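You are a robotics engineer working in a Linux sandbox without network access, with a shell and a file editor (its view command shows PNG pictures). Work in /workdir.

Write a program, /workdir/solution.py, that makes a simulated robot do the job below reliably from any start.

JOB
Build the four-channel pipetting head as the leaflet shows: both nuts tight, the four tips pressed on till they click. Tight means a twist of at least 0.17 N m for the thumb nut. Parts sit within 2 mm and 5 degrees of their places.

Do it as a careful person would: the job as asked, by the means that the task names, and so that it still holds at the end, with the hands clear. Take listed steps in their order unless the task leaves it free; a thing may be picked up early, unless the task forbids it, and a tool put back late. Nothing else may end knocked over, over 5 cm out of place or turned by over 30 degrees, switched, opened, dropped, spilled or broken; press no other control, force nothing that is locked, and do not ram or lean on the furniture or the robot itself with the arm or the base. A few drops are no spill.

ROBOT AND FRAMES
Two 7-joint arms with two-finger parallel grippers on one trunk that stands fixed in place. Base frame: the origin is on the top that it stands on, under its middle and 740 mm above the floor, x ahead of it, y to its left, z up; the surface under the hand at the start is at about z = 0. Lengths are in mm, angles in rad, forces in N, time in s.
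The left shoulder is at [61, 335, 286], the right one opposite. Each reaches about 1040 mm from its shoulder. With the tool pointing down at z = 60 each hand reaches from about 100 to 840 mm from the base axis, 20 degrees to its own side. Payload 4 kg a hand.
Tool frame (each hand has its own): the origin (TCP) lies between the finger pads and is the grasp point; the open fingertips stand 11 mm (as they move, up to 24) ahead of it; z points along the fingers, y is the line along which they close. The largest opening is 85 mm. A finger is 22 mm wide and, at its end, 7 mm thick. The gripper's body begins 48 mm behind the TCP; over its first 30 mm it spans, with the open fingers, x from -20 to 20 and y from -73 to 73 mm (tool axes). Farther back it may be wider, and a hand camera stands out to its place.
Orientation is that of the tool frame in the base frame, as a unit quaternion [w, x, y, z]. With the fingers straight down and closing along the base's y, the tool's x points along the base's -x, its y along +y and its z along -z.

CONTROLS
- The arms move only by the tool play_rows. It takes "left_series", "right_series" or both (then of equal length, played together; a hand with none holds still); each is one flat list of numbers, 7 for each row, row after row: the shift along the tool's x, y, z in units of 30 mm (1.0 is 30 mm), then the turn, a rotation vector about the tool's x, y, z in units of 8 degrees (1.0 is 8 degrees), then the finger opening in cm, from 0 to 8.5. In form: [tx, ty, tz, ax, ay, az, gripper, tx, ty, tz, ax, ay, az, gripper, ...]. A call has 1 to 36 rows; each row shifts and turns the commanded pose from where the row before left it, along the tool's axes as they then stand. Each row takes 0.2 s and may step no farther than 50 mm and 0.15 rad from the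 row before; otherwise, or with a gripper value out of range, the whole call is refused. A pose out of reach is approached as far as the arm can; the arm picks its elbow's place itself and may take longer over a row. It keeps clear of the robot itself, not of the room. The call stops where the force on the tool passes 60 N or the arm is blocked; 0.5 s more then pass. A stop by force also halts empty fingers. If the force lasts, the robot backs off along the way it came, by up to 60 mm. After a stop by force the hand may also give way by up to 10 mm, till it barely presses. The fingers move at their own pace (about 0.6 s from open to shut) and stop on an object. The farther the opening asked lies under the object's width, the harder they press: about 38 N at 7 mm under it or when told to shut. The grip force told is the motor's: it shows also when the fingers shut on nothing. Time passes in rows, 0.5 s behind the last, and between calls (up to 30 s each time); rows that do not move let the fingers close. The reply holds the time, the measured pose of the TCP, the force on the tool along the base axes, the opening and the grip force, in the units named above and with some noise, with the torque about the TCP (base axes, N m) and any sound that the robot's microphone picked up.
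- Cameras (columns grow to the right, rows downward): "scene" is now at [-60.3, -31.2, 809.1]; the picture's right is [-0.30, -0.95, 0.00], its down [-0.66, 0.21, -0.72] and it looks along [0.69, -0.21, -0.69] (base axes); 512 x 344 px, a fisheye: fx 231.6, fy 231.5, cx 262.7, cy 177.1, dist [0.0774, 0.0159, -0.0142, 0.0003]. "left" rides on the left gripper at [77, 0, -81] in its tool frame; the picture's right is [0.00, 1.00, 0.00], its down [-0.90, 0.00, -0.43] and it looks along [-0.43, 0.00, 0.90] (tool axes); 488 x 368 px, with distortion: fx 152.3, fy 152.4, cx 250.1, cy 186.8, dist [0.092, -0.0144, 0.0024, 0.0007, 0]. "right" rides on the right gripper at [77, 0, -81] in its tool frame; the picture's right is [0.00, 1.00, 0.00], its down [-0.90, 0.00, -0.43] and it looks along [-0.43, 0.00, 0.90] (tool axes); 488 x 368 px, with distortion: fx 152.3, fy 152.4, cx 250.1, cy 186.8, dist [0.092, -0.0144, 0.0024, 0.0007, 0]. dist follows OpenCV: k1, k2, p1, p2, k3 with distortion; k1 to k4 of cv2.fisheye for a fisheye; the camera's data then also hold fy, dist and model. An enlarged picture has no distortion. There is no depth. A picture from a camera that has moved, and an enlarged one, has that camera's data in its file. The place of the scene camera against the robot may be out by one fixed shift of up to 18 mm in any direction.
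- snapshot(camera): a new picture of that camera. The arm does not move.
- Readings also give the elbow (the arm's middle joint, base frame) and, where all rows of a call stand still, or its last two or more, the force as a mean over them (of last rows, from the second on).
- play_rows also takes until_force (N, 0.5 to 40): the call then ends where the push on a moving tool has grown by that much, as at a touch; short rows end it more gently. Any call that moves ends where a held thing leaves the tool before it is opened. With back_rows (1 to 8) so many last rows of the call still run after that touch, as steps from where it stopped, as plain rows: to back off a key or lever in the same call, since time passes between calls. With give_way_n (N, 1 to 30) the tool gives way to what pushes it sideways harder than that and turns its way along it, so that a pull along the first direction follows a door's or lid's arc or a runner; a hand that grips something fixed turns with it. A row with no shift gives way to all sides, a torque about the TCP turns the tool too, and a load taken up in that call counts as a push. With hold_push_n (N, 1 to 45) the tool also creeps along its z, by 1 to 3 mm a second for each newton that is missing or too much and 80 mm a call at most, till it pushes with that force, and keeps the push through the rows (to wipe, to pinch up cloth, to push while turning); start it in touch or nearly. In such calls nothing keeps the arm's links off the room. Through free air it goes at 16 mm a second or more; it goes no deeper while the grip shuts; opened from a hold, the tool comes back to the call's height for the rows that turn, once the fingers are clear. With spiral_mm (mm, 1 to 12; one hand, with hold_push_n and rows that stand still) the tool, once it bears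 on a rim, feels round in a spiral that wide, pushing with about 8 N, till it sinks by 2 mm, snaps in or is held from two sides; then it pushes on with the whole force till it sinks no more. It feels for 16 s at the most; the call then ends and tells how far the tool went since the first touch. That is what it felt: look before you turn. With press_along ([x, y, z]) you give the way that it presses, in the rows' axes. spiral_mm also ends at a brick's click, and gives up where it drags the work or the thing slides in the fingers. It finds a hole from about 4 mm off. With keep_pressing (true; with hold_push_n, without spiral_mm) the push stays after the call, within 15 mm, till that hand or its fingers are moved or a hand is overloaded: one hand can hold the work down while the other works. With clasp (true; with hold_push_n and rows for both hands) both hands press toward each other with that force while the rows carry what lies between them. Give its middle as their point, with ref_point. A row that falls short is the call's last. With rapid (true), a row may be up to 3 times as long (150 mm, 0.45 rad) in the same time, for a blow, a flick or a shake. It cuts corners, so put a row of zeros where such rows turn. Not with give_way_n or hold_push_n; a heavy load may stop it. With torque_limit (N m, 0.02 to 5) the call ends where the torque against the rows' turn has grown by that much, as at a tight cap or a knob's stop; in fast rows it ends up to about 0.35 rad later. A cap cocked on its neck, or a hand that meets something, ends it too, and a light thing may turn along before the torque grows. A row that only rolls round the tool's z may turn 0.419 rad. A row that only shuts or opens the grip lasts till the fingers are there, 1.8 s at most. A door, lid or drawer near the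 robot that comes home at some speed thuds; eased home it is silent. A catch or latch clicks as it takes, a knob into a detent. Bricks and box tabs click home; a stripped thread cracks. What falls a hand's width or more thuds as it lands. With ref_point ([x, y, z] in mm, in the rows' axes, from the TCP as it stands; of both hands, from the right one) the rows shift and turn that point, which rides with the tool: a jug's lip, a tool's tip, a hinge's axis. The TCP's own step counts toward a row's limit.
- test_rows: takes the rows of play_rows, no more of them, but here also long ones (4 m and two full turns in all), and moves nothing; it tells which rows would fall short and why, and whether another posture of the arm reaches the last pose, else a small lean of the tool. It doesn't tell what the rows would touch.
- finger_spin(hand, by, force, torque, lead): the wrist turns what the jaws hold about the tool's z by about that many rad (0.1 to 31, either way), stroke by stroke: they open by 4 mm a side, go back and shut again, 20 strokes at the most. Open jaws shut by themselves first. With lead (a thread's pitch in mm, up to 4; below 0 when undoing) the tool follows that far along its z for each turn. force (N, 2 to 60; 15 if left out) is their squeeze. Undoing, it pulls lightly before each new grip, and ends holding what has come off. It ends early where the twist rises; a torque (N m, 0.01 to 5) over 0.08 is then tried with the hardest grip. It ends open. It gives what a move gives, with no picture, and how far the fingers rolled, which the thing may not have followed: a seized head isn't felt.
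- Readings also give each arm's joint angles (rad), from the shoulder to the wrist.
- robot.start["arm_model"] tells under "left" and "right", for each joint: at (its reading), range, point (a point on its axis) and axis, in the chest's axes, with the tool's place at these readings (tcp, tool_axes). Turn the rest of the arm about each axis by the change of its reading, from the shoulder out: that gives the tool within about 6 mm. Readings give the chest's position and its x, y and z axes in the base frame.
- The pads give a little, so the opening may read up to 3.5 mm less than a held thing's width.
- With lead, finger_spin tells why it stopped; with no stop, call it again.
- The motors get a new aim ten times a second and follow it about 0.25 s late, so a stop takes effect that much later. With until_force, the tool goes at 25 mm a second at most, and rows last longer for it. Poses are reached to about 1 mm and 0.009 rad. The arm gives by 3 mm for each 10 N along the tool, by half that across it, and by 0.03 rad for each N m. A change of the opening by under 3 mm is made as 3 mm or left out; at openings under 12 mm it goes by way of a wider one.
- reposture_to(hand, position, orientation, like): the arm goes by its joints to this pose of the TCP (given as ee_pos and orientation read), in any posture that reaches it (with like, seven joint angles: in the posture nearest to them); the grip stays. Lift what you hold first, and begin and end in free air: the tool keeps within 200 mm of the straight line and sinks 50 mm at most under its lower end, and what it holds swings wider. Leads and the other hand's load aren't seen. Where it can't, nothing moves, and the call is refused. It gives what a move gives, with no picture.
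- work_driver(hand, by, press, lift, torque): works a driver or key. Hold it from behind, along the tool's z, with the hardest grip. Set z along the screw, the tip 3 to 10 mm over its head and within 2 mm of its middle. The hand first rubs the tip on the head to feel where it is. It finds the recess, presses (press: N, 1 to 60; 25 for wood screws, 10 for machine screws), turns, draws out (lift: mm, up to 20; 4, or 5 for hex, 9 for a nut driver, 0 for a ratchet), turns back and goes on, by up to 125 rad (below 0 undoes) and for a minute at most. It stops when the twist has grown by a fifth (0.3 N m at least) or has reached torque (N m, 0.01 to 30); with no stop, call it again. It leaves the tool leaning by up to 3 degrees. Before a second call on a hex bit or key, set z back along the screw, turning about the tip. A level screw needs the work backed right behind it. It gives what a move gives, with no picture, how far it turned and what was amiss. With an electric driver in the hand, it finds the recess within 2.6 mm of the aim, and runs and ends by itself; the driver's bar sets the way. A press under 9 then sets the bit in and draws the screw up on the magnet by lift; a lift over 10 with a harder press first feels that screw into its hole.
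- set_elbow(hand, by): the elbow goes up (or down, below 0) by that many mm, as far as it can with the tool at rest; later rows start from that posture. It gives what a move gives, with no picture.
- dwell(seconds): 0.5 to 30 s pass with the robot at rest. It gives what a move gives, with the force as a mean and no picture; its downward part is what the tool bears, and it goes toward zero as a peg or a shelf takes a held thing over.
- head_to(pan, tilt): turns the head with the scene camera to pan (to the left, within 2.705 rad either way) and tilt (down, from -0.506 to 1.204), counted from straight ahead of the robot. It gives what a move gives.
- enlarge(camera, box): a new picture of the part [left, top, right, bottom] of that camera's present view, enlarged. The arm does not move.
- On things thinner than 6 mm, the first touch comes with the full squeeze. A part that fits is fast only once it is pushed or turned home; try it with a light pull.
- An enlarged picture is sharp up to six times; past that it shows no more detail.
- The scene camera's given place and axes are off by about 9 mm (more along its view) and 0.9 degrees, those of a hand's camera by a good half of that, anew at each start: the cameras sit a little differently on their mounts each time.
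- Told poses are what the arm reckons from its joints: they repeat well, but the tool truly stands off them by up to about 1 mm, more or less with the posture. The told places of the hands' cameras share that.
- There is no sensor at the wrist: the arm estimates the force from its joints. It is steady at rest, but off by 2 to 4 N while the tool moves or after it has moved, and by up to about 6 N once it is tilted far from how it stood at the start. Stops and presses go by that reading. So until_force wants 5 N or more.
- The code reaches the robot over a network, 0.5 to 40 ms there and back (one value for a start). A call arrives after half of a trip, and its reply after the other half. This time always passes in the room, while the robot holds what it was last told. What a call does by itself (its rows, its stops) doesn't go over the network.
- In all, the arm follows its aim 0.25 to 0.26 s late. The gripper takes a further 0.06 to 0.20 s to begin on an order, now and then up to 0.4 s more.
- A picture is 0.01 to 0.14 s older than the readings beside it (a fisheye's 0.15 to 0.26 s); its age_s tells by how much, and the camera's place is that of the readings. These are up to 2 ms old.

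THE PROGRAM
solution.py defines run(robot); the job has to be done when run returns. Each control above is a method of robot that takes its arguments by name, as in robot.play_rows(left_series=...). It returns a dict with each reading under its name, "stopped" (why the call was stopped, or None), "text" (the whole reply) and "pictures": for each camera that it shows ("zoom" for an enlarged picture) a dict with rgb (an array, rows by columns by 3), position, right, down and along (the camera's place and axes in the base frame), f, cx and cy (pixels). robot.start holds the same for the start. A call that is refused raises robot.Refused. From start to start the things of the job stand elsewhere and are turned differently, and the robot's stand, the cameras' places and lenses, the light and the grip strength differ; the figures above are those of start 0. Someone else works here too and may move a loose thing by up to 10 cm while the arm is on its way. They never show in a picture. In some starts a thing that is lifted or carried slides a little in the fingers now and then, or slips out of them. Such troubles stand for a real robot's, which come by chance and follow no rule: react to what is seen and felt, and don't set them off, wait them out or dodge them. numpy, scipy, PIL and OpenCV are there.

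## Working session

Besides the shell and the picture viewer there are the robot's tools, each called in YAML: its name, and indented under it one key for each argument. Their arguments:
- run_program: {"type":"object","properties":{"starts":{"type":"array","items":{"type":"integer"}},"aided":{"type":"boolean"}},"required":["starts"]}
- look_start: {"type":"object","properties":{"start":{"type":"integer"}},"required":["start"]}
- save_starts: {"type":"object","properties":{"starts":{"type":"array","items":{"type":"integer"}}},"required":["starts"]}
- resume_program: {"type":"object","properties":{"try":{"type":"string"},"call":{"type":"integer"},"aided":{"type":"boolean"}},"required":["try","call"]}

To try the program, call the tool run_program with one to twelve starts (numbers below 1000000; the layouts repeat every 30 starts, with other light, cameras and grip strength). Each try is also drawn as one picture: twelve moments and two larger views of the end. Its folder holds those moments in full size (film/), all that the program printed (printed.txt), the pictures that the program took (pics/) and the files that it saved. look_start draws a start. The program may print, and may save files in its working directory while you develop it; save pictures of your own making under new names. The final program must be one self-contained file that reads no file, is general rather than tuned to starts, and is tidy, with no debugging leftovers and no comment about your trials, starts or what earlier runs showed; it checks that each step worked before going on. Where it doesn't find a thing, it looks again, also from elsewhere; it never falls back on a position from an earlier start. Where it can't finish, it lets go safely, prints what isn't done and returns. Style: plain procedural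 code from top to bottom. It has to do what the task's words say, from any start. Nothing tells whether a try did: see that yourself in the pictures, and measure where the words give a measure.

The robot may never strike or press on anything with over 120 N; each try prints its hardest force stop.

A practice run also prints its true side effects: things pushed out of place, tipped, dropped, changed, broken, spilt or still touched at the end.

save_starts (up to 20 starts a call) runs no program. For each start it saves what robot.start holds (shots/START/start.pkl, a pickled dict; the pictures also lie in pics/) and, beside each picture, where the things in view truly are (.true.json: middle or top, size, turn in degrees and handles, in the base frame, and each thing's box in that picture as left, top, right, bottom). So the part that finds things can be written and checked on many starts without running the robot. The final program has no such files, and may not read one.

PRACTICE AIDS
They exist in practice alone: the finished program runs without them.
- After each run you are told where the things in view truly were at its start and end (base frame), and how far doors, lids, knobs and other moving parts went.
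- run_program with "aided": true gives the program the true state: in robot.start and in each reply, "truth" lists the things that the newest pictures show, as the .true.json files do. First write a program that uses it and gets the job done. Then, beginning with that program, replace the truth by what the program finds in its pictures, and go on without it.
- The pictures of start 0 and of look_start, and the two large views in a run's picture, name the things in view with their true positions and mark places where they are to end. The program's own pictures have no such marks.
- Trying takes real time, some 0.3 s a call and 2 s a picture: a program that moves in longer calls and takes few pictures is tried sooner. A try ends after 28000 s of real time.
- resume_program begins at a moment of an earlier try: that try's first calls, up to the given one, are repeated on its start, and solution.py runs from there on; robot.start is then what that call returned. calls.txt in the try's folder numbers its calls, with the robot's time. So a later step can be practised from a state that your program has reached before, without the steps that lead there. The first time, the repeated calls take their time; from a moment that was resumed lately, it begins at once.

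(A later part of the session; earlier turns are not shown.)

```bash
cd /workdir && cat src/b_motion.py
```

```text
# ---------------------------------------------------------------- the arms and the room they need

def arm_shape(hand, position, pointing):
    """With the elbow up: the way from the shoulder to the wrist, and the forearm's direction."""
    reach = position - WRIST_TO_TCP * pointing - SHOULDER[hand]
    span = size_of(reach)
    bend = np.arccos(np.clip((span ** 2 - UPPER_ARM ** 2 - FOREARM ** 2) / (2 * UPPER_ARM * FOREARM), -1, 1))
    slope = np.arccos(reach[..., 2] / span) + np.arctan2(UPPER_ARM * np.sin(bend), FOREARM + UPPER_ARM * np.cos(bend))
    return reach, unit(reach * [1, 1, 0]) * np.sin(slope)[..., None] + UP * np.cos(slope)[..., None]


def roll_of(hand, poses):
    """The last joint's angle: 0 where the camera is on the outside of the wrist's bend."""
    forearm = arm_shape(hand, poses[..., :3, 3], poses[..., :3, 2])[1]
    return np.arctan2((forearm * poses[..., :3, 1]).sum(-1), (forearm * poses[..., :3, 0]).sum(-1))


def tool_pose(hand, position, roll, pointing=-UP):
    position, pointing = np.array(position, float), unit(np.array(pointing, float))
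    aside = unit(np.cross(pointing, arm_shape(hand, position, pointing)[1]))
    pose = np.eye(4)
    pose[:3] = np.column_stack([np.cross(aside, pointing), aside, pointing, position])
    return pose @ spin(-roll)


def strain(hand, poses):
    """How near the poses lie to the arm's limits: 0 where it is at ease, 1 or more where it cannot go."""
    pointing = poses[..., :3, 2]
    reach, forearm = arm_shape(hand, poses[..., :3, 3], pointing)
    kink = np.arccos(np.clip((forearm * pointing).sum(-1), -1, 1))
    twist = np.arccos(np.clip((unit(np.cross(forearm, pointing)) * unit(np.cross(UP, reach))).sum(-1), -1, 1))
    return np.max([0 * kink, (320 - size_of(reach)) / 65, (size_of(reach) - 620) / 100, (220 - size_of(reach[..., :2])) / 120,
                   (kink - 1.7) / 0.28, (0.6 - kink) / 0.35, (twist - 1.0) / 0.9,
                   (np.abs(roll_of(hand, poses)) - 1.7) / 1.0], axis=0)


def fingertip(opening):
    return np.interp(opening, (16, 30, 45, 85), (24.2, 23.4, 22, 11))


@lru_cache(None)
def gripper_balls(opening):
    """The gripper and the wrist as balls (x, y, z, radius) in the tool frame."""
    inner, tip = opening / 2, fingertip(opening - 10)
    finger = [(x, inner + 3.2, z, 3.2) for x in (-7.8, -2.6, 2.6, 7.8) for z in np.linspace(tip - 3.2, -10, 6)]
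    finger += [(x, inner + y, tip, 0) for x in (-11, 11) for y in (0, 6.5)]
    finger += [(x, inner + 13, z, 0) for x in (-8, 8) for z in np.linspace(tip - 7, -19, 6)]
    finger += [(0, inner + 6.5, z, 6.5) for z in np.linspace(tip - 12, -19, 4)]
    finger += [(0, inner + 6, -32, 15), (0, inner + 19, -32, 15), (0, inner + 22, -52, 20), (0, 50, -70, 21),
               (0, 25, -67, 20), (0, 20, -90, 27), (63, 30, -153, 23)]
    middle = [(0, 0, -67, 20), (0, 0, -120, 43), (0, 0, -155, 45), (-40, 0, -100, 23), (82, 0, -98, 25), (55, 0, -115, 20),
              (63, 0, -153, 23), *[(0, 0, z, 55) for z in (-200, -245, -290, -325)]]
    return np.vstack([finger, np.array(finger) * [1, -1, 1, 1], middle])


def part_balls(kind, hold):
    """A held part as balls in the tool frame."""
    if kind in PLATE_HOLES:
        balls = np.array([(x, y, 4, 6) for x in np.linspace(-88, 88, 15) for y in (-10, 10)])
    else:
        balls = np.array([(0, 0, z, radius) for *_, radius, foot, top in SOLIDS[kind] for z in np.linspace(foot, top, 4)])
    return np.column_stack([apply(hold, balls[:, :3]), balls[:, 3]])


def arm_links(job, hand):
    """An arm as it stands, as things."""
    tool = measured(job, hand)
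    joints = [SHOULDER[hand], np.array(job.reading[hand + "_elbow"]), apply(tool, -WRIST_TO_TCP * UP), tool[:3, 3]]
    links = []
    for start, end, radius in zip(joints, joints[1:], (65, 55, 80)):
        along = unit(end - start)
        pose = frame(start, unit(np.cross(UP, along)) * np.arccos(np.clip(along[2], -1, 1)))
        links.append(SimpleNamespace(kind="robot", pose=pose, seen_by=None,
                                     solids=[(0, 0, 0, 0, radius, -30, size_of(end - start) + 30)]))
    return links


def gaps(things, poses, balls):
    """For each pose the least gap between the balls and the flat supports, and between them and all else."""
    points = (np.einsum("nij,kj->nki", poses[:, :3, :3], balls[:, :3]) + poses[:, None, :3, 3]).reshape(-1, 3)
    radii = np.tile(balls[:, 3], len(poses))
    low, high = points - radii[:, None] - 100, points + radii[:, None] + 100
    least = np.full((2, len(points)), 100.0)
    for thing in things:
        corners = apply(thing.pose, np.vstack([rim_of(solid) for solid in thing.solids]))
        near = np.flatnonzero(np.all((low < corners.max(axis=0)) & (high > corners.min(axis=0)), axis=1))
        local = apply(inverse(thing.pose), points[near])
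        doubt = 25.0 if thing.kind == "wall" else 2.0 if thing.seen_by else 0.0
        for x, y, length, width, radius, foot, top in thing.solids:
            over = np.abs(local[:, :2] - [x, y]) - [length, width]
            side = size_of(np.maximum(over, 0)) + np.minimum(over.max(axis=1), 0) - radius - doubt
            end = np.maximum(foot - local[:, 2], local[:, 2] - top)
            gap = np.hypot(np.maximum(side, 0), np.maximum(end, 0)) + np.minimum(np.maximum(side, end), 0) - radii[near]
            group = int(thing.kind not in SUPPORTS or top > 15)
            least[group, near] = np.minimum(least[group, near], gap)
    return least.reshape(2, len(poses), -1).min(axis=2)


# ---------------------------------------------------------------- moving the hands

def measured(job, hand):
    w, x, y, z = job.reading[hand + "_orientation"]
    return frame(job.reading[hand + "_ee_pos"], Rotation.from_quat([x, y, z, w]).as_rotvec())


def series(job, hand, path):
    rows, at = [], job.aim[hand]
    for pose in path:
        step = inverse(at) @ pose
        rows += [*(step[:3, 3] / 30), *(turn_of(step) / np.radians(8)), job.opening[hand] / 10]
        at = pose
    return {hand + "_series": [float(value) for value in rows]}


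def play(job, hand, path, rest=0, **options):
    """Plays a row for each pose, then still rows. Tells why the robot stopped, or None."""
    path = list(path) + [path[-1] if len(path) else job.aim[hand]] * rest
    for first in range(0, len(path), 36):
        part = path[first:first + 36]
        job.reading = job.robot.play_rows(**series(job, hand, part), **options)
        job.aim[hand] = part[-1]
        if job.reading["stopped"] or options.keys() & {"hold_push_n", "give_way_n"}:
            job.aim[hand] = measured(job, hand)
            return job.reading["stopped"]
    return None


def steps(start, end, step):
    """Poses along a straight way, in even steps."""
    count = int(np.ceil(max(size_of(end[:3, 3] - start[:3, 3]) / step, size_of(turn_of(inverse(start) @ end)) / 0.05, 0.1)))
    return [blend(start, end, (index + 1) / count) for index in range(count)]


def swing(hand, start, end, step=36.0, turn=0.11):
    """Poses along a straight way, gently begun and ended, on which the last joint turns evenly."""
    first, last = [np.array([*pose[:3, 3], *pose[:3, 2], roll_of(hand, pose)]) for pose in (start, end)]
    shares = np.linspace(0, 1, 13)
    marks = [tool_pose(hand, at[:3], at[6], at[3:6]) for at in first + shares[:, None] * (last - first)]
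    effort = np.cumsum([0] + [max(size_of(move[:3, 3]) / step, size_of(turn_of(move)) / turn, 1e-3)
                              for move in (inverse(one) @ other for one, other in zip(marks, marks[1:]))])
    paces = np.cumsum([0.4, *[1] * int(effort[-1]), 0.6, *[0.25] * int(effort[-1] > 0.5)])
    shares = np.interp(paces / paces[-1] * effort[-1], effort, shares)
    return [tool_pose(hand, at[:3], at[6], at[3:6]) for at in first + shares[:, None] * (last - first)]


def move(job, hand, path, rest=0):
    """Goes along a path through free air and checks that the hand has arrived."""
    stopped = play(job, hand, path, rest)
    for _ in range(3):
        off = inverse(path[-1]) @ measured(job, hand)
        if not stopped and size_of(off[:3, 3]) < 3 and size_of(turn_of(off)) < 0.03:
            job.aim[hand] = blend(path[-1], measured(job, hand), 0.4 if rest else 0.0)
            return
        stopped = stopped or play(job, hand, [], 3)
    job.aim[hand] = measured(job, hand)
    raise Trouble(f"the {hand} hand did not get to {np.round(path[-1][:3, 3])} ({stopped or 'out of reach'})")


def feel_toward(job, hand, goal, force, step=3.0):
    """Goes slowly toward the goal till it touches something. Tells how far short of it the hand has stayed."""
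    if size_of(goal[:3, 3] - job.aim[hand][:3, 3]) > 0.2:
        play(job, hand, steps(job.aim[hand], goal, step), until_force=force)
    return size_of(goal[:3, 3] - measured(job, hand)[:3, 3])


def set_fingers(job, hand, opening):
    job.opening[hand] = opening
    play(job, hand, [], 3)
    return job.reading[hand + "_opening"]


def other_hand(hand):
    return HANDS[1 - HANDS.index(hand)]


def route(job, hand, start, goal, load=None):
    """The lowest way that goes up, across and down with room to spare, or None."""
    balls = gripper_balls(job.opening[hand])
    balls = balls if load is None else np.vstack([balls, load])
    things = job.things + arm_links(job, other_hand(hand))
    room = min(20.0, *(gaps(things, np.array([start, goal]), balls).min(axis=0) + 12))
    if size_of(goal[:3, 3] - start[:3, 3]) < 130 and roll_of(hand, start) - roll_of(hand, goal) < 0.5:
        room = min(room, *(gaps(things, np.array([start, goal]), balls).min(axis=0) - 2))
    for height in range(int(min(start[2, 3], goal[2, 3])), 460, 25):
        corners = [start, *[shifted(pose, max(0, height - pose[2, 3]) * UP) for pose in (start, goal)], goal]
        across = np.array([corners[1], *swing(hand, corners[1], corners[2], 14.0, 0.08)])
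        if strain(hand, across).max() < 1.08 and gaps(things, across, balls).min() > max(room, 1.0):
            return [pose for one, other in zip(corners, corners[1:]) if not np.allclose(one, other, atol=1e-3)
                    for pose in swing(hand, one, other)] or [goal]
    return None


def in_reach(job, hand, path):
    """Asks the robot whether it can follow the path, for the sake of its joints and of its own body."""
    marks = path[::-1][::int(np.ceil(len(path) / 36))][::-1]
    try:
        return "would fall short" not in job.robot.test_rows(**series(job, hand, marks))["text"]
    except job.robot.Refused:
        return True


def raise_elbow(job, hand):
    """Brings an elbow that has drifted aside back over the line from the shoulder to the wrist."""
    tool = measured(job, hand)
    aside = unit(np.cross(UP, arm_shape(hand, tool[:3, 3], tool[:3, 2])[0]))
    if abs((job.reading[hand + "_elbow"] - SHOULDER[hand]) @ aside) > 90:
        job.reading = job.robot.set_elbow(hand=hand, by=200)
        job.aim[hand] = measured(job, hand)


def travel(job, hand, goal, load=None, rest=3):
    park(job, other_hand(hand))
    raise_elbow(job, hand)
    path = route(job, hand, job.aim[hand], goal, load)
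    if path is None:
        raise Trouble(f"the {hand} hand has no free way to {np.round(goal[:3, 3])}")
    move(job, hand, path, rest)


def parking_pose(hand):
    return tool_pose(hand, (380, 330 * SIDE[hand], 480), 0, (0.5, 0, -0.87))


def park(job, hand):
    if size_of(job.aim[hand][:3, 3] - parking_pose(hand)[:3, 3]) > 20:
        raise_elbow(job, hand)
        path = route(job, hand, job.aim[hand], parking_pose(hand))
        if path is None:
            raise Trouble(f"the {hand} hand has no free way back")
        move(job, hand, path)


def unwind(job, hand):
    """Takes an arm from whatever posture it is in to its parking pose, with the elbow up."""
    play(job, hand, steps(job.aim[hand], shifted(job.aim[hand], max(0, 390 - job.aim[hand][2, 3]) * UP), 20))
    goal = parking_pose(hand)
    x, y, z, w = Rotation.from_matrix(goal[:3, :3]).as_quat()
    job.reading = job.robot.reposture_to(hand=hand, position=goal[:3, 3].tolist(), like=[0, -0.3, 0, 1.7, 0, 1.2, 0],
                                         orientation=[float(part) for part in (w, x, y, z)])
    job.aim[hand] = measured(job, hand)
```

```bash
cd /workdir && cat src/c_vision.py
```

```text
# ---------------------------------------------------------------- pictures

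def make_view(rgb, camera, told, f, centre):
    """A pinhole picture; told is the camera's pose as the robot reckons it."""
    light = cv2.GaussianBlur(np.log(rgb.astype(np.float32) + 12), (0, 0), 0.8)
    return SimpleNamespace(rgb=rgb, light=light, camera=camera, told=told, f=f, centre=np.array(centre, float),
                           hidden=np.zeros(rgb.shape[:2], np.uint8), maps={}, masked={})


def told_pose(picture):
    pose = np.eye(4)
    pose[:3] = np.transpose([picture[key] for key in ("right", "down", "along", "position")])
    return frame(pose[:3, 3], turn_of(pose))


def camera_pose(job, view):
    return view.told @ job.correction[view.camera]


def project(job, view, points):
    local = apply(inverse(camera_pose(job, view)), points)
    return local[..., :2] / np.maximum(local[..., 2:], 1.0) * view.f + view.centre


def point_seen(job, view, pixel, height):
    """The point at this height that a pixel shows."""
    camera = camera_pose(job, view)
    ray = camera[:3, :3] @ [*(pixel - view.centre), view.f]
    return camera[:3, 3] + ray * (height - camera[2, 3]) / ray[2]


def pixel_size(job, view, point):
    return max(apply(inverse(camera_pose(job, view)), point)[2], 20.0) / view.f


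def lens_matrix(f, fy, centre):
    return np.array([[f, 0, centre[0]], [0, fy, centre[1]], [0, 0, 1]])


def look_at(job, camera, point, width):
    """An enlarged picture, about so many mm wide around the point."""
    lens = job.lens[camera]
    eye = told_pose(lens) if camera == "scene" else measured(job, camera) @ job.mount[camera] @ job.correction[camera]
    local = np.maximum(apply(inverse(eye), point), [-np.inf, -np.inf, 20.0])
    model = cv2.fisheye if lens.get("model") == "fisheye" else cv2
    pixel = model.projectPoints(local.reshape(1, 1, 3), np.zeros(3), np.zeros(3),
                                lens_matrix(lens["f"], lens.get("fy", lens["f"]), (lens["cx"], lens["cy"])),
                                np.array(lens.get("dist", [0] * 4), float))[0].ravel()
    size = np.array(lens["rgb"].shape[1::-1])
    half = np.clip(width / 2 * lens["f"] / size_of(local), size[0] / 14, size[1] / 2 - 1)
    pixel = np.clip(pixel, half, size - half)
    box = [float(edge) for edge in (*(pixel - half), *(pixel + half))]
    picture = job.robot.enlarge(camera=camera, box=box)["pictures"]["zoom"]
    return make_view(picture["rgb"], camera, told_pose(picture), picture["f"], (picture["cx"], picture["cy"]))


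def stitch(tiles):
    """Joins the scene camera's pictures into one that looks straight down on the table."""
    told = frame(tiles[0].told[:3, 3], np.pi * unit(np.array([1.0, -1.0, 0.0])))
    scale, size = 0.75, (1840, 1200)
    f, centre = told[2, 3] / scale, (np.array([690, 820]) - told[1::-1, 3]) / scale
    total, weight = np.zeros((*size[::-1], 3), np.float32), np.full(size[::-1], 1e-6, np.float32)
    for tile in tiles:
        warp = lens_matrix(f, f, centre) @ (inverse(told) @ tile.told)[:3, :3] @ np.linalg.inv(
            lens_matrix(tile.f, tile.f, tile.centre))
        share = cv2.warpPerspective(np.outer(*map(np.bartlett, tile.rgb.shape[:2])).astype(np.float32) ** 2, warp, size)
        total += share[..., None] * cv2.warpPerspective(tile.rgb, warp, size, None, cv2.INTER_CUBIC, cv2.BORDER_REPLICATE)
        weight += share
    return make_view((total / weight[..., None]).round().astype(np.uint8), "scene", told, f, centre)


def overview(job):
    for hand in HANDS:
        park(job, hand)
    return stitch([look_at(job, "scene", (x, y, 0), 370) for x in (50, 350, 650) for y in (-560, -290, 0, 290, 560)])


def note_table_colour(job, view):
    rows, columns = view.hidden.shape
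    job.table_colour[view.camera] = np.median(view.light[rows // 7:-rows // 7:4, columns // 7:-columns // 7:4], axis=(0, 1))


def hide(job, view, thing):
    """Takes a known thing out of the picture; what lies flat stays in it, since parts may stand on it."""
    for solid in thing.solids:
        if thing.kind not in SUPPORTS or solid[6] > 30:
            corners = apply(thing.pose, rim_of(solid))
            hull = cv2.convexHull(np.clip(project(job, view, corners), -3e4, 3e4).astype(np.int32))
            cv2.fillConvexPoly(view.hidden, hull, 1)
            cv2.polylines(view.hidden, [hull], True, 1, 6)
    view.masked = {}


# ---------------------------------------------------------------- outlines
# An outline is an array of rows (point, tangent, shade). Shade 1 means that the picture is darker to the tangent's
# left, seen from above; 0 that either side may be.

def circle(centre, radius, gap, shade=0):
    count = max(4, int(2 * np.pi * radius / gap))
    angle = np.arange(count) * 2 * np.pi / count
    cos, sin, zero = np.cos(angle), np.sin(angle), np.zeros(count)
    return np.column_stack([centre + radius * np.column_stack([cos, sin, zero]), -sin, cos, zero, zero + shade])


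def segment(start, end, gap, shade=0):
    start, end = np.array(start, float), np.array(end, float)
    count = max(1, int(size_of(end - start) / gap))
    points = start + (np.arange(count)[:, None] + 0.5) / count * (end - start)
    return np.column_stack([points, np.tile([*unit(end - start), shade], (count, 1))])


def slab_outline(length, width, low, high, eye, gap, shade=0):
    """The top edges of a slab and the foot of each side that faces the eye."""
    edges = []
    for x, y in ((1, 0), (0, 1), (-1, 0), (0, -1)):
        middle = np.array([x * length, y * width, 0]) / 2
        half = np.array([-y * (length - 9), x * (width - 9), 0]) / 2
        facing = (eye - middle) @ [x, y, 0] > 0
        if facing and low is not None:
            edges.append(segment(middle - half + low * UP, middle + half + low * UP, gap, shade))
        edges.append(segment(middle - half + high * UP, middle + half + high * UP, gap, 0 if facing else shade))
    return np.vstack(edges)


@lru_cache(None)
def section_of(kind):
    """Where a round part is solid, by height and radius in tenths of a mm."""
    section = np.zeros((900, 130), np.uint8)
    cv2.fillPoly(section, [np.round(np.array(PROFILE[kind]) * 10).astype(np.int32) + [0, 10]], 1)
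    section = cv2.copyMakeBorder(section, 0, 0, 2, 0, cv2.BORDER_REFLECT)
    return cv2.erode(section, np.ones((3, 3), np.uint8))[:, 2:]


def round_outline(kind, eye, gap):
    """The rims and flanks of a round part that the eye can see."""
    profile = np.array(PROFILE[kind], float)
    edges = []
    for before, here, after in zip(np.roll(profile, 1, 0), profile, np.roll(profile, -1, 0)):
        if here[0] > 0 and unit(here - before) @ unit(after - here) < 0.9:
            edges.append(circle(here[1] * UP, here[0], gap))
        wide, rise = after - here
        if rise > 2:
            cosine = (here[0] + wide / rise * (eye[2] - here[1])) / max(np.hypot(*eye[:2]), 1e-6)
            for sign in (-1, 1) * bool(abs(cosine) < 1):
                angle = heading(eye) + sign * np.arccos(cosine)
                out = np.array([np.cos(angle), np.sin(angle), 0])
                steep = size_of(unit(eye - here[1] * UP)[:2])
                edges.append(segment(here[0] * out + here[1] * UP, after[0] * out + after[1] * UP, gap / max(steep, 0.2)))
    edges = np.vstack(edges)
    rays = edges[:, None, :3] + unit(eye - edges[:, None, :3]) * np.geomspace(0.4, 90, 36)[:, None]
    across = np.clip(np.hypot(rays[..., 0], rays[..., 1]) * 10 + 0.5, 0, 129).astype(int)
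    along = np.clip(rays[..., 2] * 10 + 10.5, 0, 899).astype(int)
    return edges[~section_of(kind)[along, across].any(axis=1)]


def outline(kind, eye, gap):
    """What an eye at this place, in the thing's own frame, sees of it."""
    if kind in PROFILE:
        return round_outline(kind, eye, gap)
    if kind in PLATE_HOLES:
        channel, stud = PLATE_HOLES[kind]
        holes = [circle([x, 0, 8], stud if x in STUDS else channel, gap) for x in CHANNELS + STUDS]
        return np.vstack([slab_outline(184, 30, 0, 8, eye, 2 * gap), *holes])
    if kind == "rack":
        return slab_outline(180, 100, 0, 12, eye, 2 * gap, 1)
    if kind == "leaflet":
        corners = [(-211, 150, 0), (-211, 0, 0), (211, 0, 0), (211, 150, 0)]
        return np.vstack([segment(start, end, 2 * gap) for start, end in zip(corners, corners[1:])])
    if kind == "wall":
        return segment((-600, 0, 0), (600, 0, 0), 3 * gap)
    holes = [circle([x, 0, 30], 7.95, gap, 1) for x in CHANNELS]
    return np.vstack([slab_outline(229.7, 79.7, 0, 6.7, eye, 2 * gap, 1), slab_outline(184, 36, None, 30, eye, 2 * gap), *holes])


def placed_outline(job, view, kind, pose, pixels=3.0):
    """The outline in the base frame, with points some pixels apart, and the unit normals in the picture."""
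    eye = apply(inverse(pose), camera_pose(job, view)[:3, 3])
    edges = outline(kind, eye, max(0.5, pixels * pixel_size(job, view, pose[:3, 3])))
    points = apply(pose, edges[:, :3])
    along = unit(project(job, view, points + 0.01 * edges[:, 3:6] @ pose[:3, :3].T) - project(job, view, points))
    return points, along[:, ::-1] * [-1, 1], edges[:, 6]


@lru_cache(None)
def body_points(kind):
    """Points at which a thing shows its own colour."""
    if kind == "wall":
        return np.array([(x, 0, 40) for x in range(-600, 601, 50)])
    if kind in PROFILE:
        return np.vstack([rim_of(solid, 0.7)[::2] for solid in SOLIDS[kind][:2]])
    return rim_of(SOLIDS[kind][0], 0.85)[16:]


# ---------------------------------------------------------------- matching outlines to pictures

def picture_map(job, view, name, blur):
    """The edges of a picture, as (cos, sin) of twice their angle, or how much its pixels have a kind's colour."""
    if name == "edges" and name not in view.maps:
        dx = cv2.Sobel(view.light, cv2.CV_32F, 1, 0, scale=1 / 8)
        dy = cv2.Sobel(view.light, cv2.CV_32F, 0, 1, scale=1 / 8)
        xx, yy, xy = (dx * dx).sum(2), (dy * dy).sum(2), (dx * dy).sum(2)
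        view.maps[name] = np.dstack([xx - yy, 2 * xy]) / (xx + yy + 6 * np.median(xx + yy) + 0.012 ** 2)[..., None]
    if name not in view.maps:
        red, green, blue = cv2.split(view.light - job.table_colour[view.camera])
        colour = red - green, blue - green, (red + green + blue) / 3
        view.maps[name] = np.max([np.min([np.minimum(value - low, high - value) for value, (low, high) in zip(colour, ranges)],
                                         axis=0) for ranges in TINT[name]], axis=0).clip(-0.04, 0.04) / 0.08 + 0.5
    if (name, blur) not in view.masked:
        shown = view.maps[name].copy()
        shown[view.hidden > 0] = 0
        shown = cv2.GaussianBlur(shown, (0, 0), blur)
        shown[[0, -1]] = shown[:, [0, -1]] = 0
        view.masked[name, blur] = shown
    return view.masked[name, blur]


def sample(job, view, name, blur, points):
    shown = picture_map(job, view, name, blur)
    pixels = np.rint(project(job, view, points)).astype(int)
    return shown[pixels[..., 1].clip(0, shown.shape[0] - 1), pixels[..., 0].clip(0, shown.shape[1] - 1)]


def scores(job, views, kind, pose, shifts=np.zeros((1, 3)), blur=1.0):
    """How well the pictures show the thing, by its edges and its colour, from 0 to 1, for each shift of the pose."""
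    total = 0.0
    for view in views:
        points, normals, _ = placed_outline(job, view, kind, pose, 1.5 + 1.5 * blur)
        double = np.column_stack([normals[:, 0] ** 2 - normals[:, 1] ** 2, 2 * normals[:, 0] * normals[:, 1]])
        edges = np.einsum("spk,pk->s", sample(job, view, "edges", blur, points + shifts[:, None]), double) / len(points)
        tint = sample(job, view, kind, blur, apply(pose, body_points(kind)) + shifts[:, None]).mean(axis=1)
        total += edges * (0.3 + 0.7 * np.minimum(1.3 * tint, 1))
    return total / len(views)


def search(job, views, kind, poses, reach, count=1, axes=((1, 0, 0), (0, 1, 0)), pitch=None):
    """The best few of the poses, each shifted within reach along the axes, as (score, pose)."""
    size = min(pixel_size(job, view, poses[0][:3, 3]) for view in views)
    pitch = pitch or max(size, reach / 14)
    marks = np.arange(-np.ceil(reach / pitch), np.ceil(reach / pitch) + 1) * pitch
    shifts = np.array(list(product(marks, repeat=len(axes)))) @ np.array(axes, float)
    shifts = shifts[size_of(shifts) <= reach + pitch / 2]
    found = []
    for pose in poses:
        merit = scores(job, views, kind, pose, shifts, float(max(1, round(0.6 * pitch / size))))
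        found.append((float(merit.max()), shifted(pose, shifts[merit.argmax()])))
    return sorted(found, key=lambda entry: -entry[0])[:count]


def nearest_edges(view, pixels, normals, shade, reach):
    """How far along each normal the picture's edge lies, in pixels, and how much that is to be trusted."""
    marks = np.arange(-reach - 1, reach + 1.01, 0.5)
    strip = 0
    for aside in (-1.5, 0, 1.5):
        spots = (pixels + aside * normals[:, ::-1] * [1, -1])[:, None] + marks[:, None] * normals[:, None]
        strip = strip + cv2.remap(view.light, spots.astype(np.float32), None, cv2.INTER_CUBIC, None, cv2.BORDER_REPLICATE) / 3
    change = strip[:, 2:] - strip[:, :-2]
    strength = np.where(shade[:, None] * change.sum(axis=2) < 0, 0, size_of(change))
    left, middle, right = strength[:, :-2], strength[:, 1:-1], strength[:, 2:]
    merit = np.where((middle > left) & (middle >= right), np.sqrt(middle) * np.exp(-0.85 * (marks[2:-2] / reach) ** 2), 0)
    pick = np.arange(len(pixels)), merit.argmax(axis=1)
    offset = marks[2:-2][pick[1]] + (left - right)[pick] / np.minimum((left - 2 * middle + right)[pick], -1e-9) / 4
    inside = np.all((pixels > 3) & (pixels < np.array(view.hidden.shape[::-1]) - 4), axis=1)
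    inside[inside] = view.hidden[tuple(pixels[inside].astype(int).T[::-1])] == 0
    trust = inside * (merit[pick] > 0) * (middle[pick] > 0.02) * np.minimum(middle[pick] / 0.08, 1)
    return np.where(trust > 0, offset, 0), trust


def fit(job, views, kind, pose, free, reaches=(5, 3, 2, 2), calibrate=False):
    """Fits the pose to the pictures' edges and gives (score, pose). free lists the twists (shift, turn about the
    thing's middle) allowed, each as long as it is likely to be. With calibrate, the camera's own place is fitted too."""
    free = np.array(free, float).reshape(-1, 6)
    mount = np.diag([8, 8, 8, 0.012, 0.012, 0.012]) if calibrate else np.zeros((0, 6))
    total = np.zeros(len(free) + len(mount))
    for reach in reaches:
        slopes, offsets, trusts = [], [], []
        pivot = middle_of(kind, pose) if kind in PLACES else pose[:3, 3]
        for view in views:
            points, normals, shade = placed_outline(job, view, kind, pose)
            pixels = project(job, view, points)
            offset, trust = nearest_edges(view, pixels, normals, shade, reach)
            camera = camera_pose(job, view)
            flows = [twist[:3] + np.cross(twist[3:], points - pivot) for twist in free]
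            flows += [-camera[:3, :3] @ twist[:3] - np.cross(camera[:3, :3] @ twist[3:], points - camera[:3, 3])
                      for twist in mount]
            slopes.append(((project(job, view, points + 1e-3 * np.array(flows)) - pixels) * normals).sum(axis=2).T / 1e-3)
            offsets.append(offset)
            trusts.append(trust)
        slope, offset, trust = np.vstack(slopes), np.concatenate(offsets), np.concatenate(trusts)
        change = np.zeros(len(total))
        for _ in range(8):
            weight = trust / (1 + ((offset - slope @ change) / max(0.6, reach / 4)) ** 2)
            change = np.linalg.solve(slope.T @ (slope * weight[:, None]) + 4 * np.eye(len(total)),
                                     slope.T @ (weight * offset) - 4 * total)
        total += change
        twist = change[:len(free)] @ free
        pose = frame(pivot + twist[:3], twist[3:]) @ shifted(pose, -pivot)
        if calibrate:
            twist = change[len(free):] @ mount
            job.correction[views[0].camera] = job.correction[views[0].camera] @ frame(twist[:3], twist[3:])
    return float(scores(job, views, kind, pose)[0]), pose


def twists(shifts=(), turns=()):
    return [[*shift, 0, 0, 0] for shift in shifts] + [[0, 0, 0, *turn] for turn in turns]


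SLIDE = twists([(5, 0, 0), (0, 5, 0)])
SLIDE_AND_TURN = SLIDE + twists(turns=[(0, 0, 0.1)])
SLIDE_AND_RISE = SLIDE + twists([(0, 0, 5)])
ANY_WAY = twists(5 * np.eye(3), 0.2 * np.eye(3))


def best_of(entries):
    return max(entries, key=lambda entry: entry[0], default=(0.0, None))
```

```bash
cd /workdir && cat src/d_survey.py dev/off.py dev/e1.py
```

```text
# ---------------------------------------------------------------- finding the things

def find_flat(job, view, kind, centre, reach, height=0.0, free=SLIDE_AND_TURN):
    """The best match of a flat thing, turned any way, as (score, pose)."""
    poses = [frame((centre[0], centre[1], height), (0, 0, yaw)) for yaw in np.arange(0, np.pi, 0.07)]
    rough = search(job, [view], kind, poses, reach, 6, pitch=7.0)
    near = [search(job, [view], kind, [pose @ spin(yaw) for yaw in (-0.03, 0, 0.03)], 9)[0][1] for _, pose in rough]
    return best_of(fit(job, [view], kind, pose, free) for pose in near)


def find_surroundings(job, view, base):
    """Notes the leaflet behind the head and the walls round the table."""
    if base[:3, 1] @ base[:3, 3] < 0:
        base = base @ spin(np.pi)
    poses = [base @ frame((0, 220, 4), (0, 0, yaw)) @ frame(turn=(np.pi / 3, 0, 0)) for yaw in np.arange(-0.3, 0.31, 0.03)]
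    score, pose = best_of(fit(job, [view], "leaflet", pose, SLIDE_AND_TURN, (9, 6, 4, 2))
                          for _, pose in search(job, [view], "leaflet", poses, 220, 4, pitch=6.0))
    if score < 0.2:
        raise Trouble("the leaflet is not to be seen")
    hide(job, view, add_thing(job, "leaflet", pose))
    for turn in (0, np.pi / 2, -np.pi / 2):
        poses = [base @ spin(turn + yaw) @ frame((0, 560, 0)) for yaw in np.arange(-0.12, 0.121, 0.01)]
        score, pose = search(job, [view], "wall", poses, 260, axes=[poses[12][:3, 1]], pitch=4.0)[0]
        if score > 0.03:
            hide(job, view, add_thing(job, "wall", pose))


def attitudes(kind, middle):
    """The ways in which a round part may rest, all with their middle at one point."""
    squat = height_of(kind) < 20
    turns = [(0, 0)] + [(np.pi, 0)] * (kind == "nut")
    turns += [(np.pi / 2, yaw) for yaw in np.arange(0, np.pi if kind == "ring" else 2 * np.pi, np.pi / (6 if squat else 14))]
    turns += [(tilt, yaw) for tilt in (0.5, 1.0) * squat for yaw in np.arange(0, 2 * np.pi, np.pi / 4)]
    return [frame(middle, (0, 0, yaw)) @ frame(turn=(0, tilt, 0)) @ frame(-height_of(kind) / 2 * UP) for tilt, yaw in turns]


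def support_under(job, point):
    """The height of the highest flat support at a point."""
    return max(top for thing in job.things if thing.kind in SUPPORTS for x, y, length, width, _, _, top in thing.solids
               if np.all(np.abs(apply(inverse(thing.pose), point)[:2] - [x, y]) < [length, width]))


def resting(job, view, kind, pose, floor=None):
    """The pose moved along the line of sight till the part rests on what is under it."""
    middle = middle_of(kind, pose)
    lowest = apply(pose, np.vstack([rim_of(solid) for solid in SOLIDS[kind]]))[:, 2].min()
    pixel = project(job, view, middle)
    if floor is None:
        floor = support_under(job, point_seen(job, view, pixel, middle[2] - lowest + 4))
    return shifted(pose, point_seen(job, view, pixel, middle[2] - lowest + floor) - middle)


def corners_in(job, view):
    """The pixels at which edges of several directions meet: those of small things, rather than of long sides."""
    blur = 3.0 / pixel_size(job, view, point_seen(job, view, np.array(view.hidden.shape[::-1]) / 2, 0))
    edges = picture_map(job, view, "edges", 1.0)
    mixed = cv2.GaussianBlur(size_of(edges), (0, 0), blur) - size_of(cv2.GaussianBlur(edges, (0, 0), blur))
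    peaks = (mixed == cv2.dilate(mixed, np.ones((int(8 * blur),) * 2, np.uint8))) & (mixed > np.median(mixed) + 0.07)
    return np.argwhere(peaks)[np.argsort(-mixed[peaks])[:120], ::-1]


def round_candidates(job, view, kind, pixels):
    """Likely poses of a round part around the pixels, as (score, pose)."""
    found = []
    for pixel in pixels:
        middle = point_seen(job, view, pixel, 10)
        if sample(job, view, kind, 3.0, middle + 5 * np.array(list(product((-1, 0, 1), (-1, 0, 1), (0,))))).max() > 0.5:
            poses = [resting(job, view, kind, pose, 0) for pose in attitudes(kind, middle)]
            rough = search(job, [view], kind, poses, 8 + height_of(kind) / 2.5, 3)
            found.append(best_of(fit(job, [view], kind, resting(job, view, kind, pose),
                                     SLIDE_AND_TURN if tilt_of(pose) > 0.1 else SLIDE) for _, pose in rough))
    return found


def missing(job):
    counts = {"rack": 2, **{kind: len(places) for kind, places in PLACES.items()}}
    return [kind for kind, count in counts.items() if len(things_of(job, kind)) < count]


def take_best(job, view, candidates, least):
    """Notes the best of the (score, kind, pose), as far as parts are missing and nothing else explains them."""
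    for score, kind, pose in sorted(candidates, key=lambda entry: -entry[0]):
        free = all(size_of(middle_of(kind, pose) - middle_of(other.kind, other.pose)) > 10 for other in things_of(job, kind))
        if score > least and free and kind in missing(job) and scores(job, [view], kind, pose)[0] > least:
            hide(job, view, add_thing(job, kind, pose, view.camera))


def find_missing(job, view):
    """Looks in a picture for all the things that are not accounted for."""
    for thing in job.things + arm_links(job, "left") + arm_links(job, "right"):
        if thing.kind != "robot" or view.camera == "scene":
            hide(job, view, thing)
    centre = point_seen(job, view, np.array(view.hidden.shape[::-1]) / 2, 0)
    reach = 520 if view.camera == "scene" else 130
    for kind in [kind for kind in ("guide", "clamp") if kind in missing(job)]:
        take_best(job, view, [(score, kind, pose) for score, pose in [find_flat(job, view, kind, centre, reach, ON_STAND)]], 0.3)
    plates = things_of(job, "guide") + things_of(job, "clamp")
    if len(plates) == 2 and not things_of(job, "stand") and size_of(plates[0].pose[:3, 3] - plates[1].pose[:3, 3]) < 70:
        add_thing(job, "stand", shifted(plates[0].pose, (plates[1].pose - plates[0].pose)[:3, 3] / 2 - ON_STAND * UP))
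    if "rack" in missing(job):
        base = things_of(job, "base")[0].pose
        for end in (-280, 280):
            score, pose = find_flat(job, view, "rack", apply(base, (end, 0, 0)), 240)
            take_best(job, view, [(score, "rack", pose)], 0.25)
    stored = [(kind, rack.pose @ frame((x, y, foot))) for kind, foot in IN_RACK.items() if kind in missing(job)
              for rack in things_of(job, "rack") for x, y in RACK_PLACES]
    take_best(job, view, [(score, kind, pose) for kind, place in stored
                          for score, pose in search(job, [view], kind, [place], 2.5)], 0.2)
    for kinds in (("ring", "nut", "tip"), ("cylinder", "piston")):
        pixels = corners_in(job, view)
        take_best(job, view, [(score, kind, pose) for kind in kinds if kind in missing(job)
                              for score, pose in round_candidates(job, view, kind, pixels)], 0.33)


# offline harness
import glob,pickle,sys,time,os
for f in sorted(glob.glob('/workdir/src/*.py')): exec(compile(open(f).read(),f,'exec'))
np.set_printoptions(precision=2,suppress=True,linewidth=200)
def overlay(job,view,items,scale=1.0,gamma=.7):
    im=cv2.resize((255*(view.rgb/255.)**gamma).astype('u1'),None,fx=scale,fy=scale,interpolation=cv2.INTER_CUBIC)
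    for kind,pose in items:
        if kind in ('table','robot','stand'): continue
        P=placed_outline(job,view,kind,pose,4)[0]
        for u,v in (project(job,view,P)+.5)*scale-.5:
            if 0<=u<im.shape[1]-1 and 0<=v<im.shape[0]-1: im[int(v):int(v)+2,int(u):int(u)+2]=(255,0,255)
    return im
def load(n):
    L=pickle.load(open(glob.glob(f'/workdir/runs/01[56]_start{n}/survey.pkl')[0],'rb'))
    job=SimpleNamespace(reading=L['reading'],things=[],correction={c:np.eye(4) for c in ('scene','left','right')},table_colour={},aim={},opening={h:40 for h in HANDS})
    view=stitch([make_view(t['rgb'],'scene',told_pose(t),t['f'],(t['cx'],t['cy'])) for t in L['tiles']])
    note_table_colour(job,view)
    add_thing(job,'table',np.eye(4));add_thing(job,'robot',np.eye(4))
    return L,job,view
exec(open('/workdir/dev/off.py').read())
NM={'piston':'piston','seal ring':'ring','cylinder':'cylinder','guide plate':'guide','clamp plate':'clamp','pipette tip':'tip','thumb nut':'nut'}
_tb=take_best
LOG=[]
def take_best(job,view,c,least):
    n=len(job.things);_tb(job,view,c,least)
    got=[t.pose for t in job.things[n:]]
    for kind in sorted({k for _,k,_ in c}):
        a=[round(s,2) for s,k,p in c if k==kind and any(p is g for g in got)]
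        r=[round(s,2) for s,k,p in c if k==kind and not any(size_of(middle_of(k,p)-middle_of(t.kind,t.pose))<40 for t in job.things if t.kind in PLACES)]
        LOG.append(f'{kind} {sorted(a)[::-1]}/{max(r,default=0)}')
for n in sys.argv[1:]:
    t0=time.time();L,job,view=load(n);LOG.clear()
    s,base=find_flat(job,view,'base',(330,0),330,0,SLIDE_AND_TURN+twists([(0,0,15)]))
    t1=time.time()
    job.correction['scene']=frame(view.told[:3,:3].T@[0,0,-base[2,3]]);base[2,3]=0
    add_thing(job,'base',base);find_surroundings(job,view,base);t2=time.time()
    find_missing(job,view)
    print(n,'base %.2f'%s,'walls',len(things_of(job,'wall')),'t %.0f %.0f %.0f'%(t1-t0,t2-t1,time.time()-t2),'MISSING',missing(job),*LOG)
    im=overlay(job,view,[(t.kind,t.pose) for t in job.things]);im[view.hidden>0]//=np.array([1,1,2],'u1')
    cv2.imwrite(f'/workdir/pics/sv_{n}.jpg',im[...,::-1])
    T={tuple(t['centre']):t for t in L['start']['truth']+(L.get('truth') or []) if t['name'] in NM}
    A=np.array([t['centre'] for t in T.values() if t['name']=='piston']);B=np.array([middle_of('piston',t.pose) for t in things_of(job,'piston')])
    off=A.mean(0)-B.mean(0) if len(A)==len(B) else np.zeros(3)
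    for t in T.values():
        d=[(size_of((middle_of(x.kind,x.pose)+off-t['centre'])),x) for x in things_of(job,NM[t['name']])]
        e,x=min(d,key=lambda v:v[0],default=(999,None))
        if e>22 or abs(np.sin(tilt_of(x.pose))-np.sin(np.radians(t['tilt'])))>.3: print('    BAD',t['name'],t['centre'],t['tilt'],round(e),x and round(tilt_of(x.pose),2))
    pickle.dump((job.things,job.reading),open(f'/workdir/pics/world_{n}.pkl','wb'))
```

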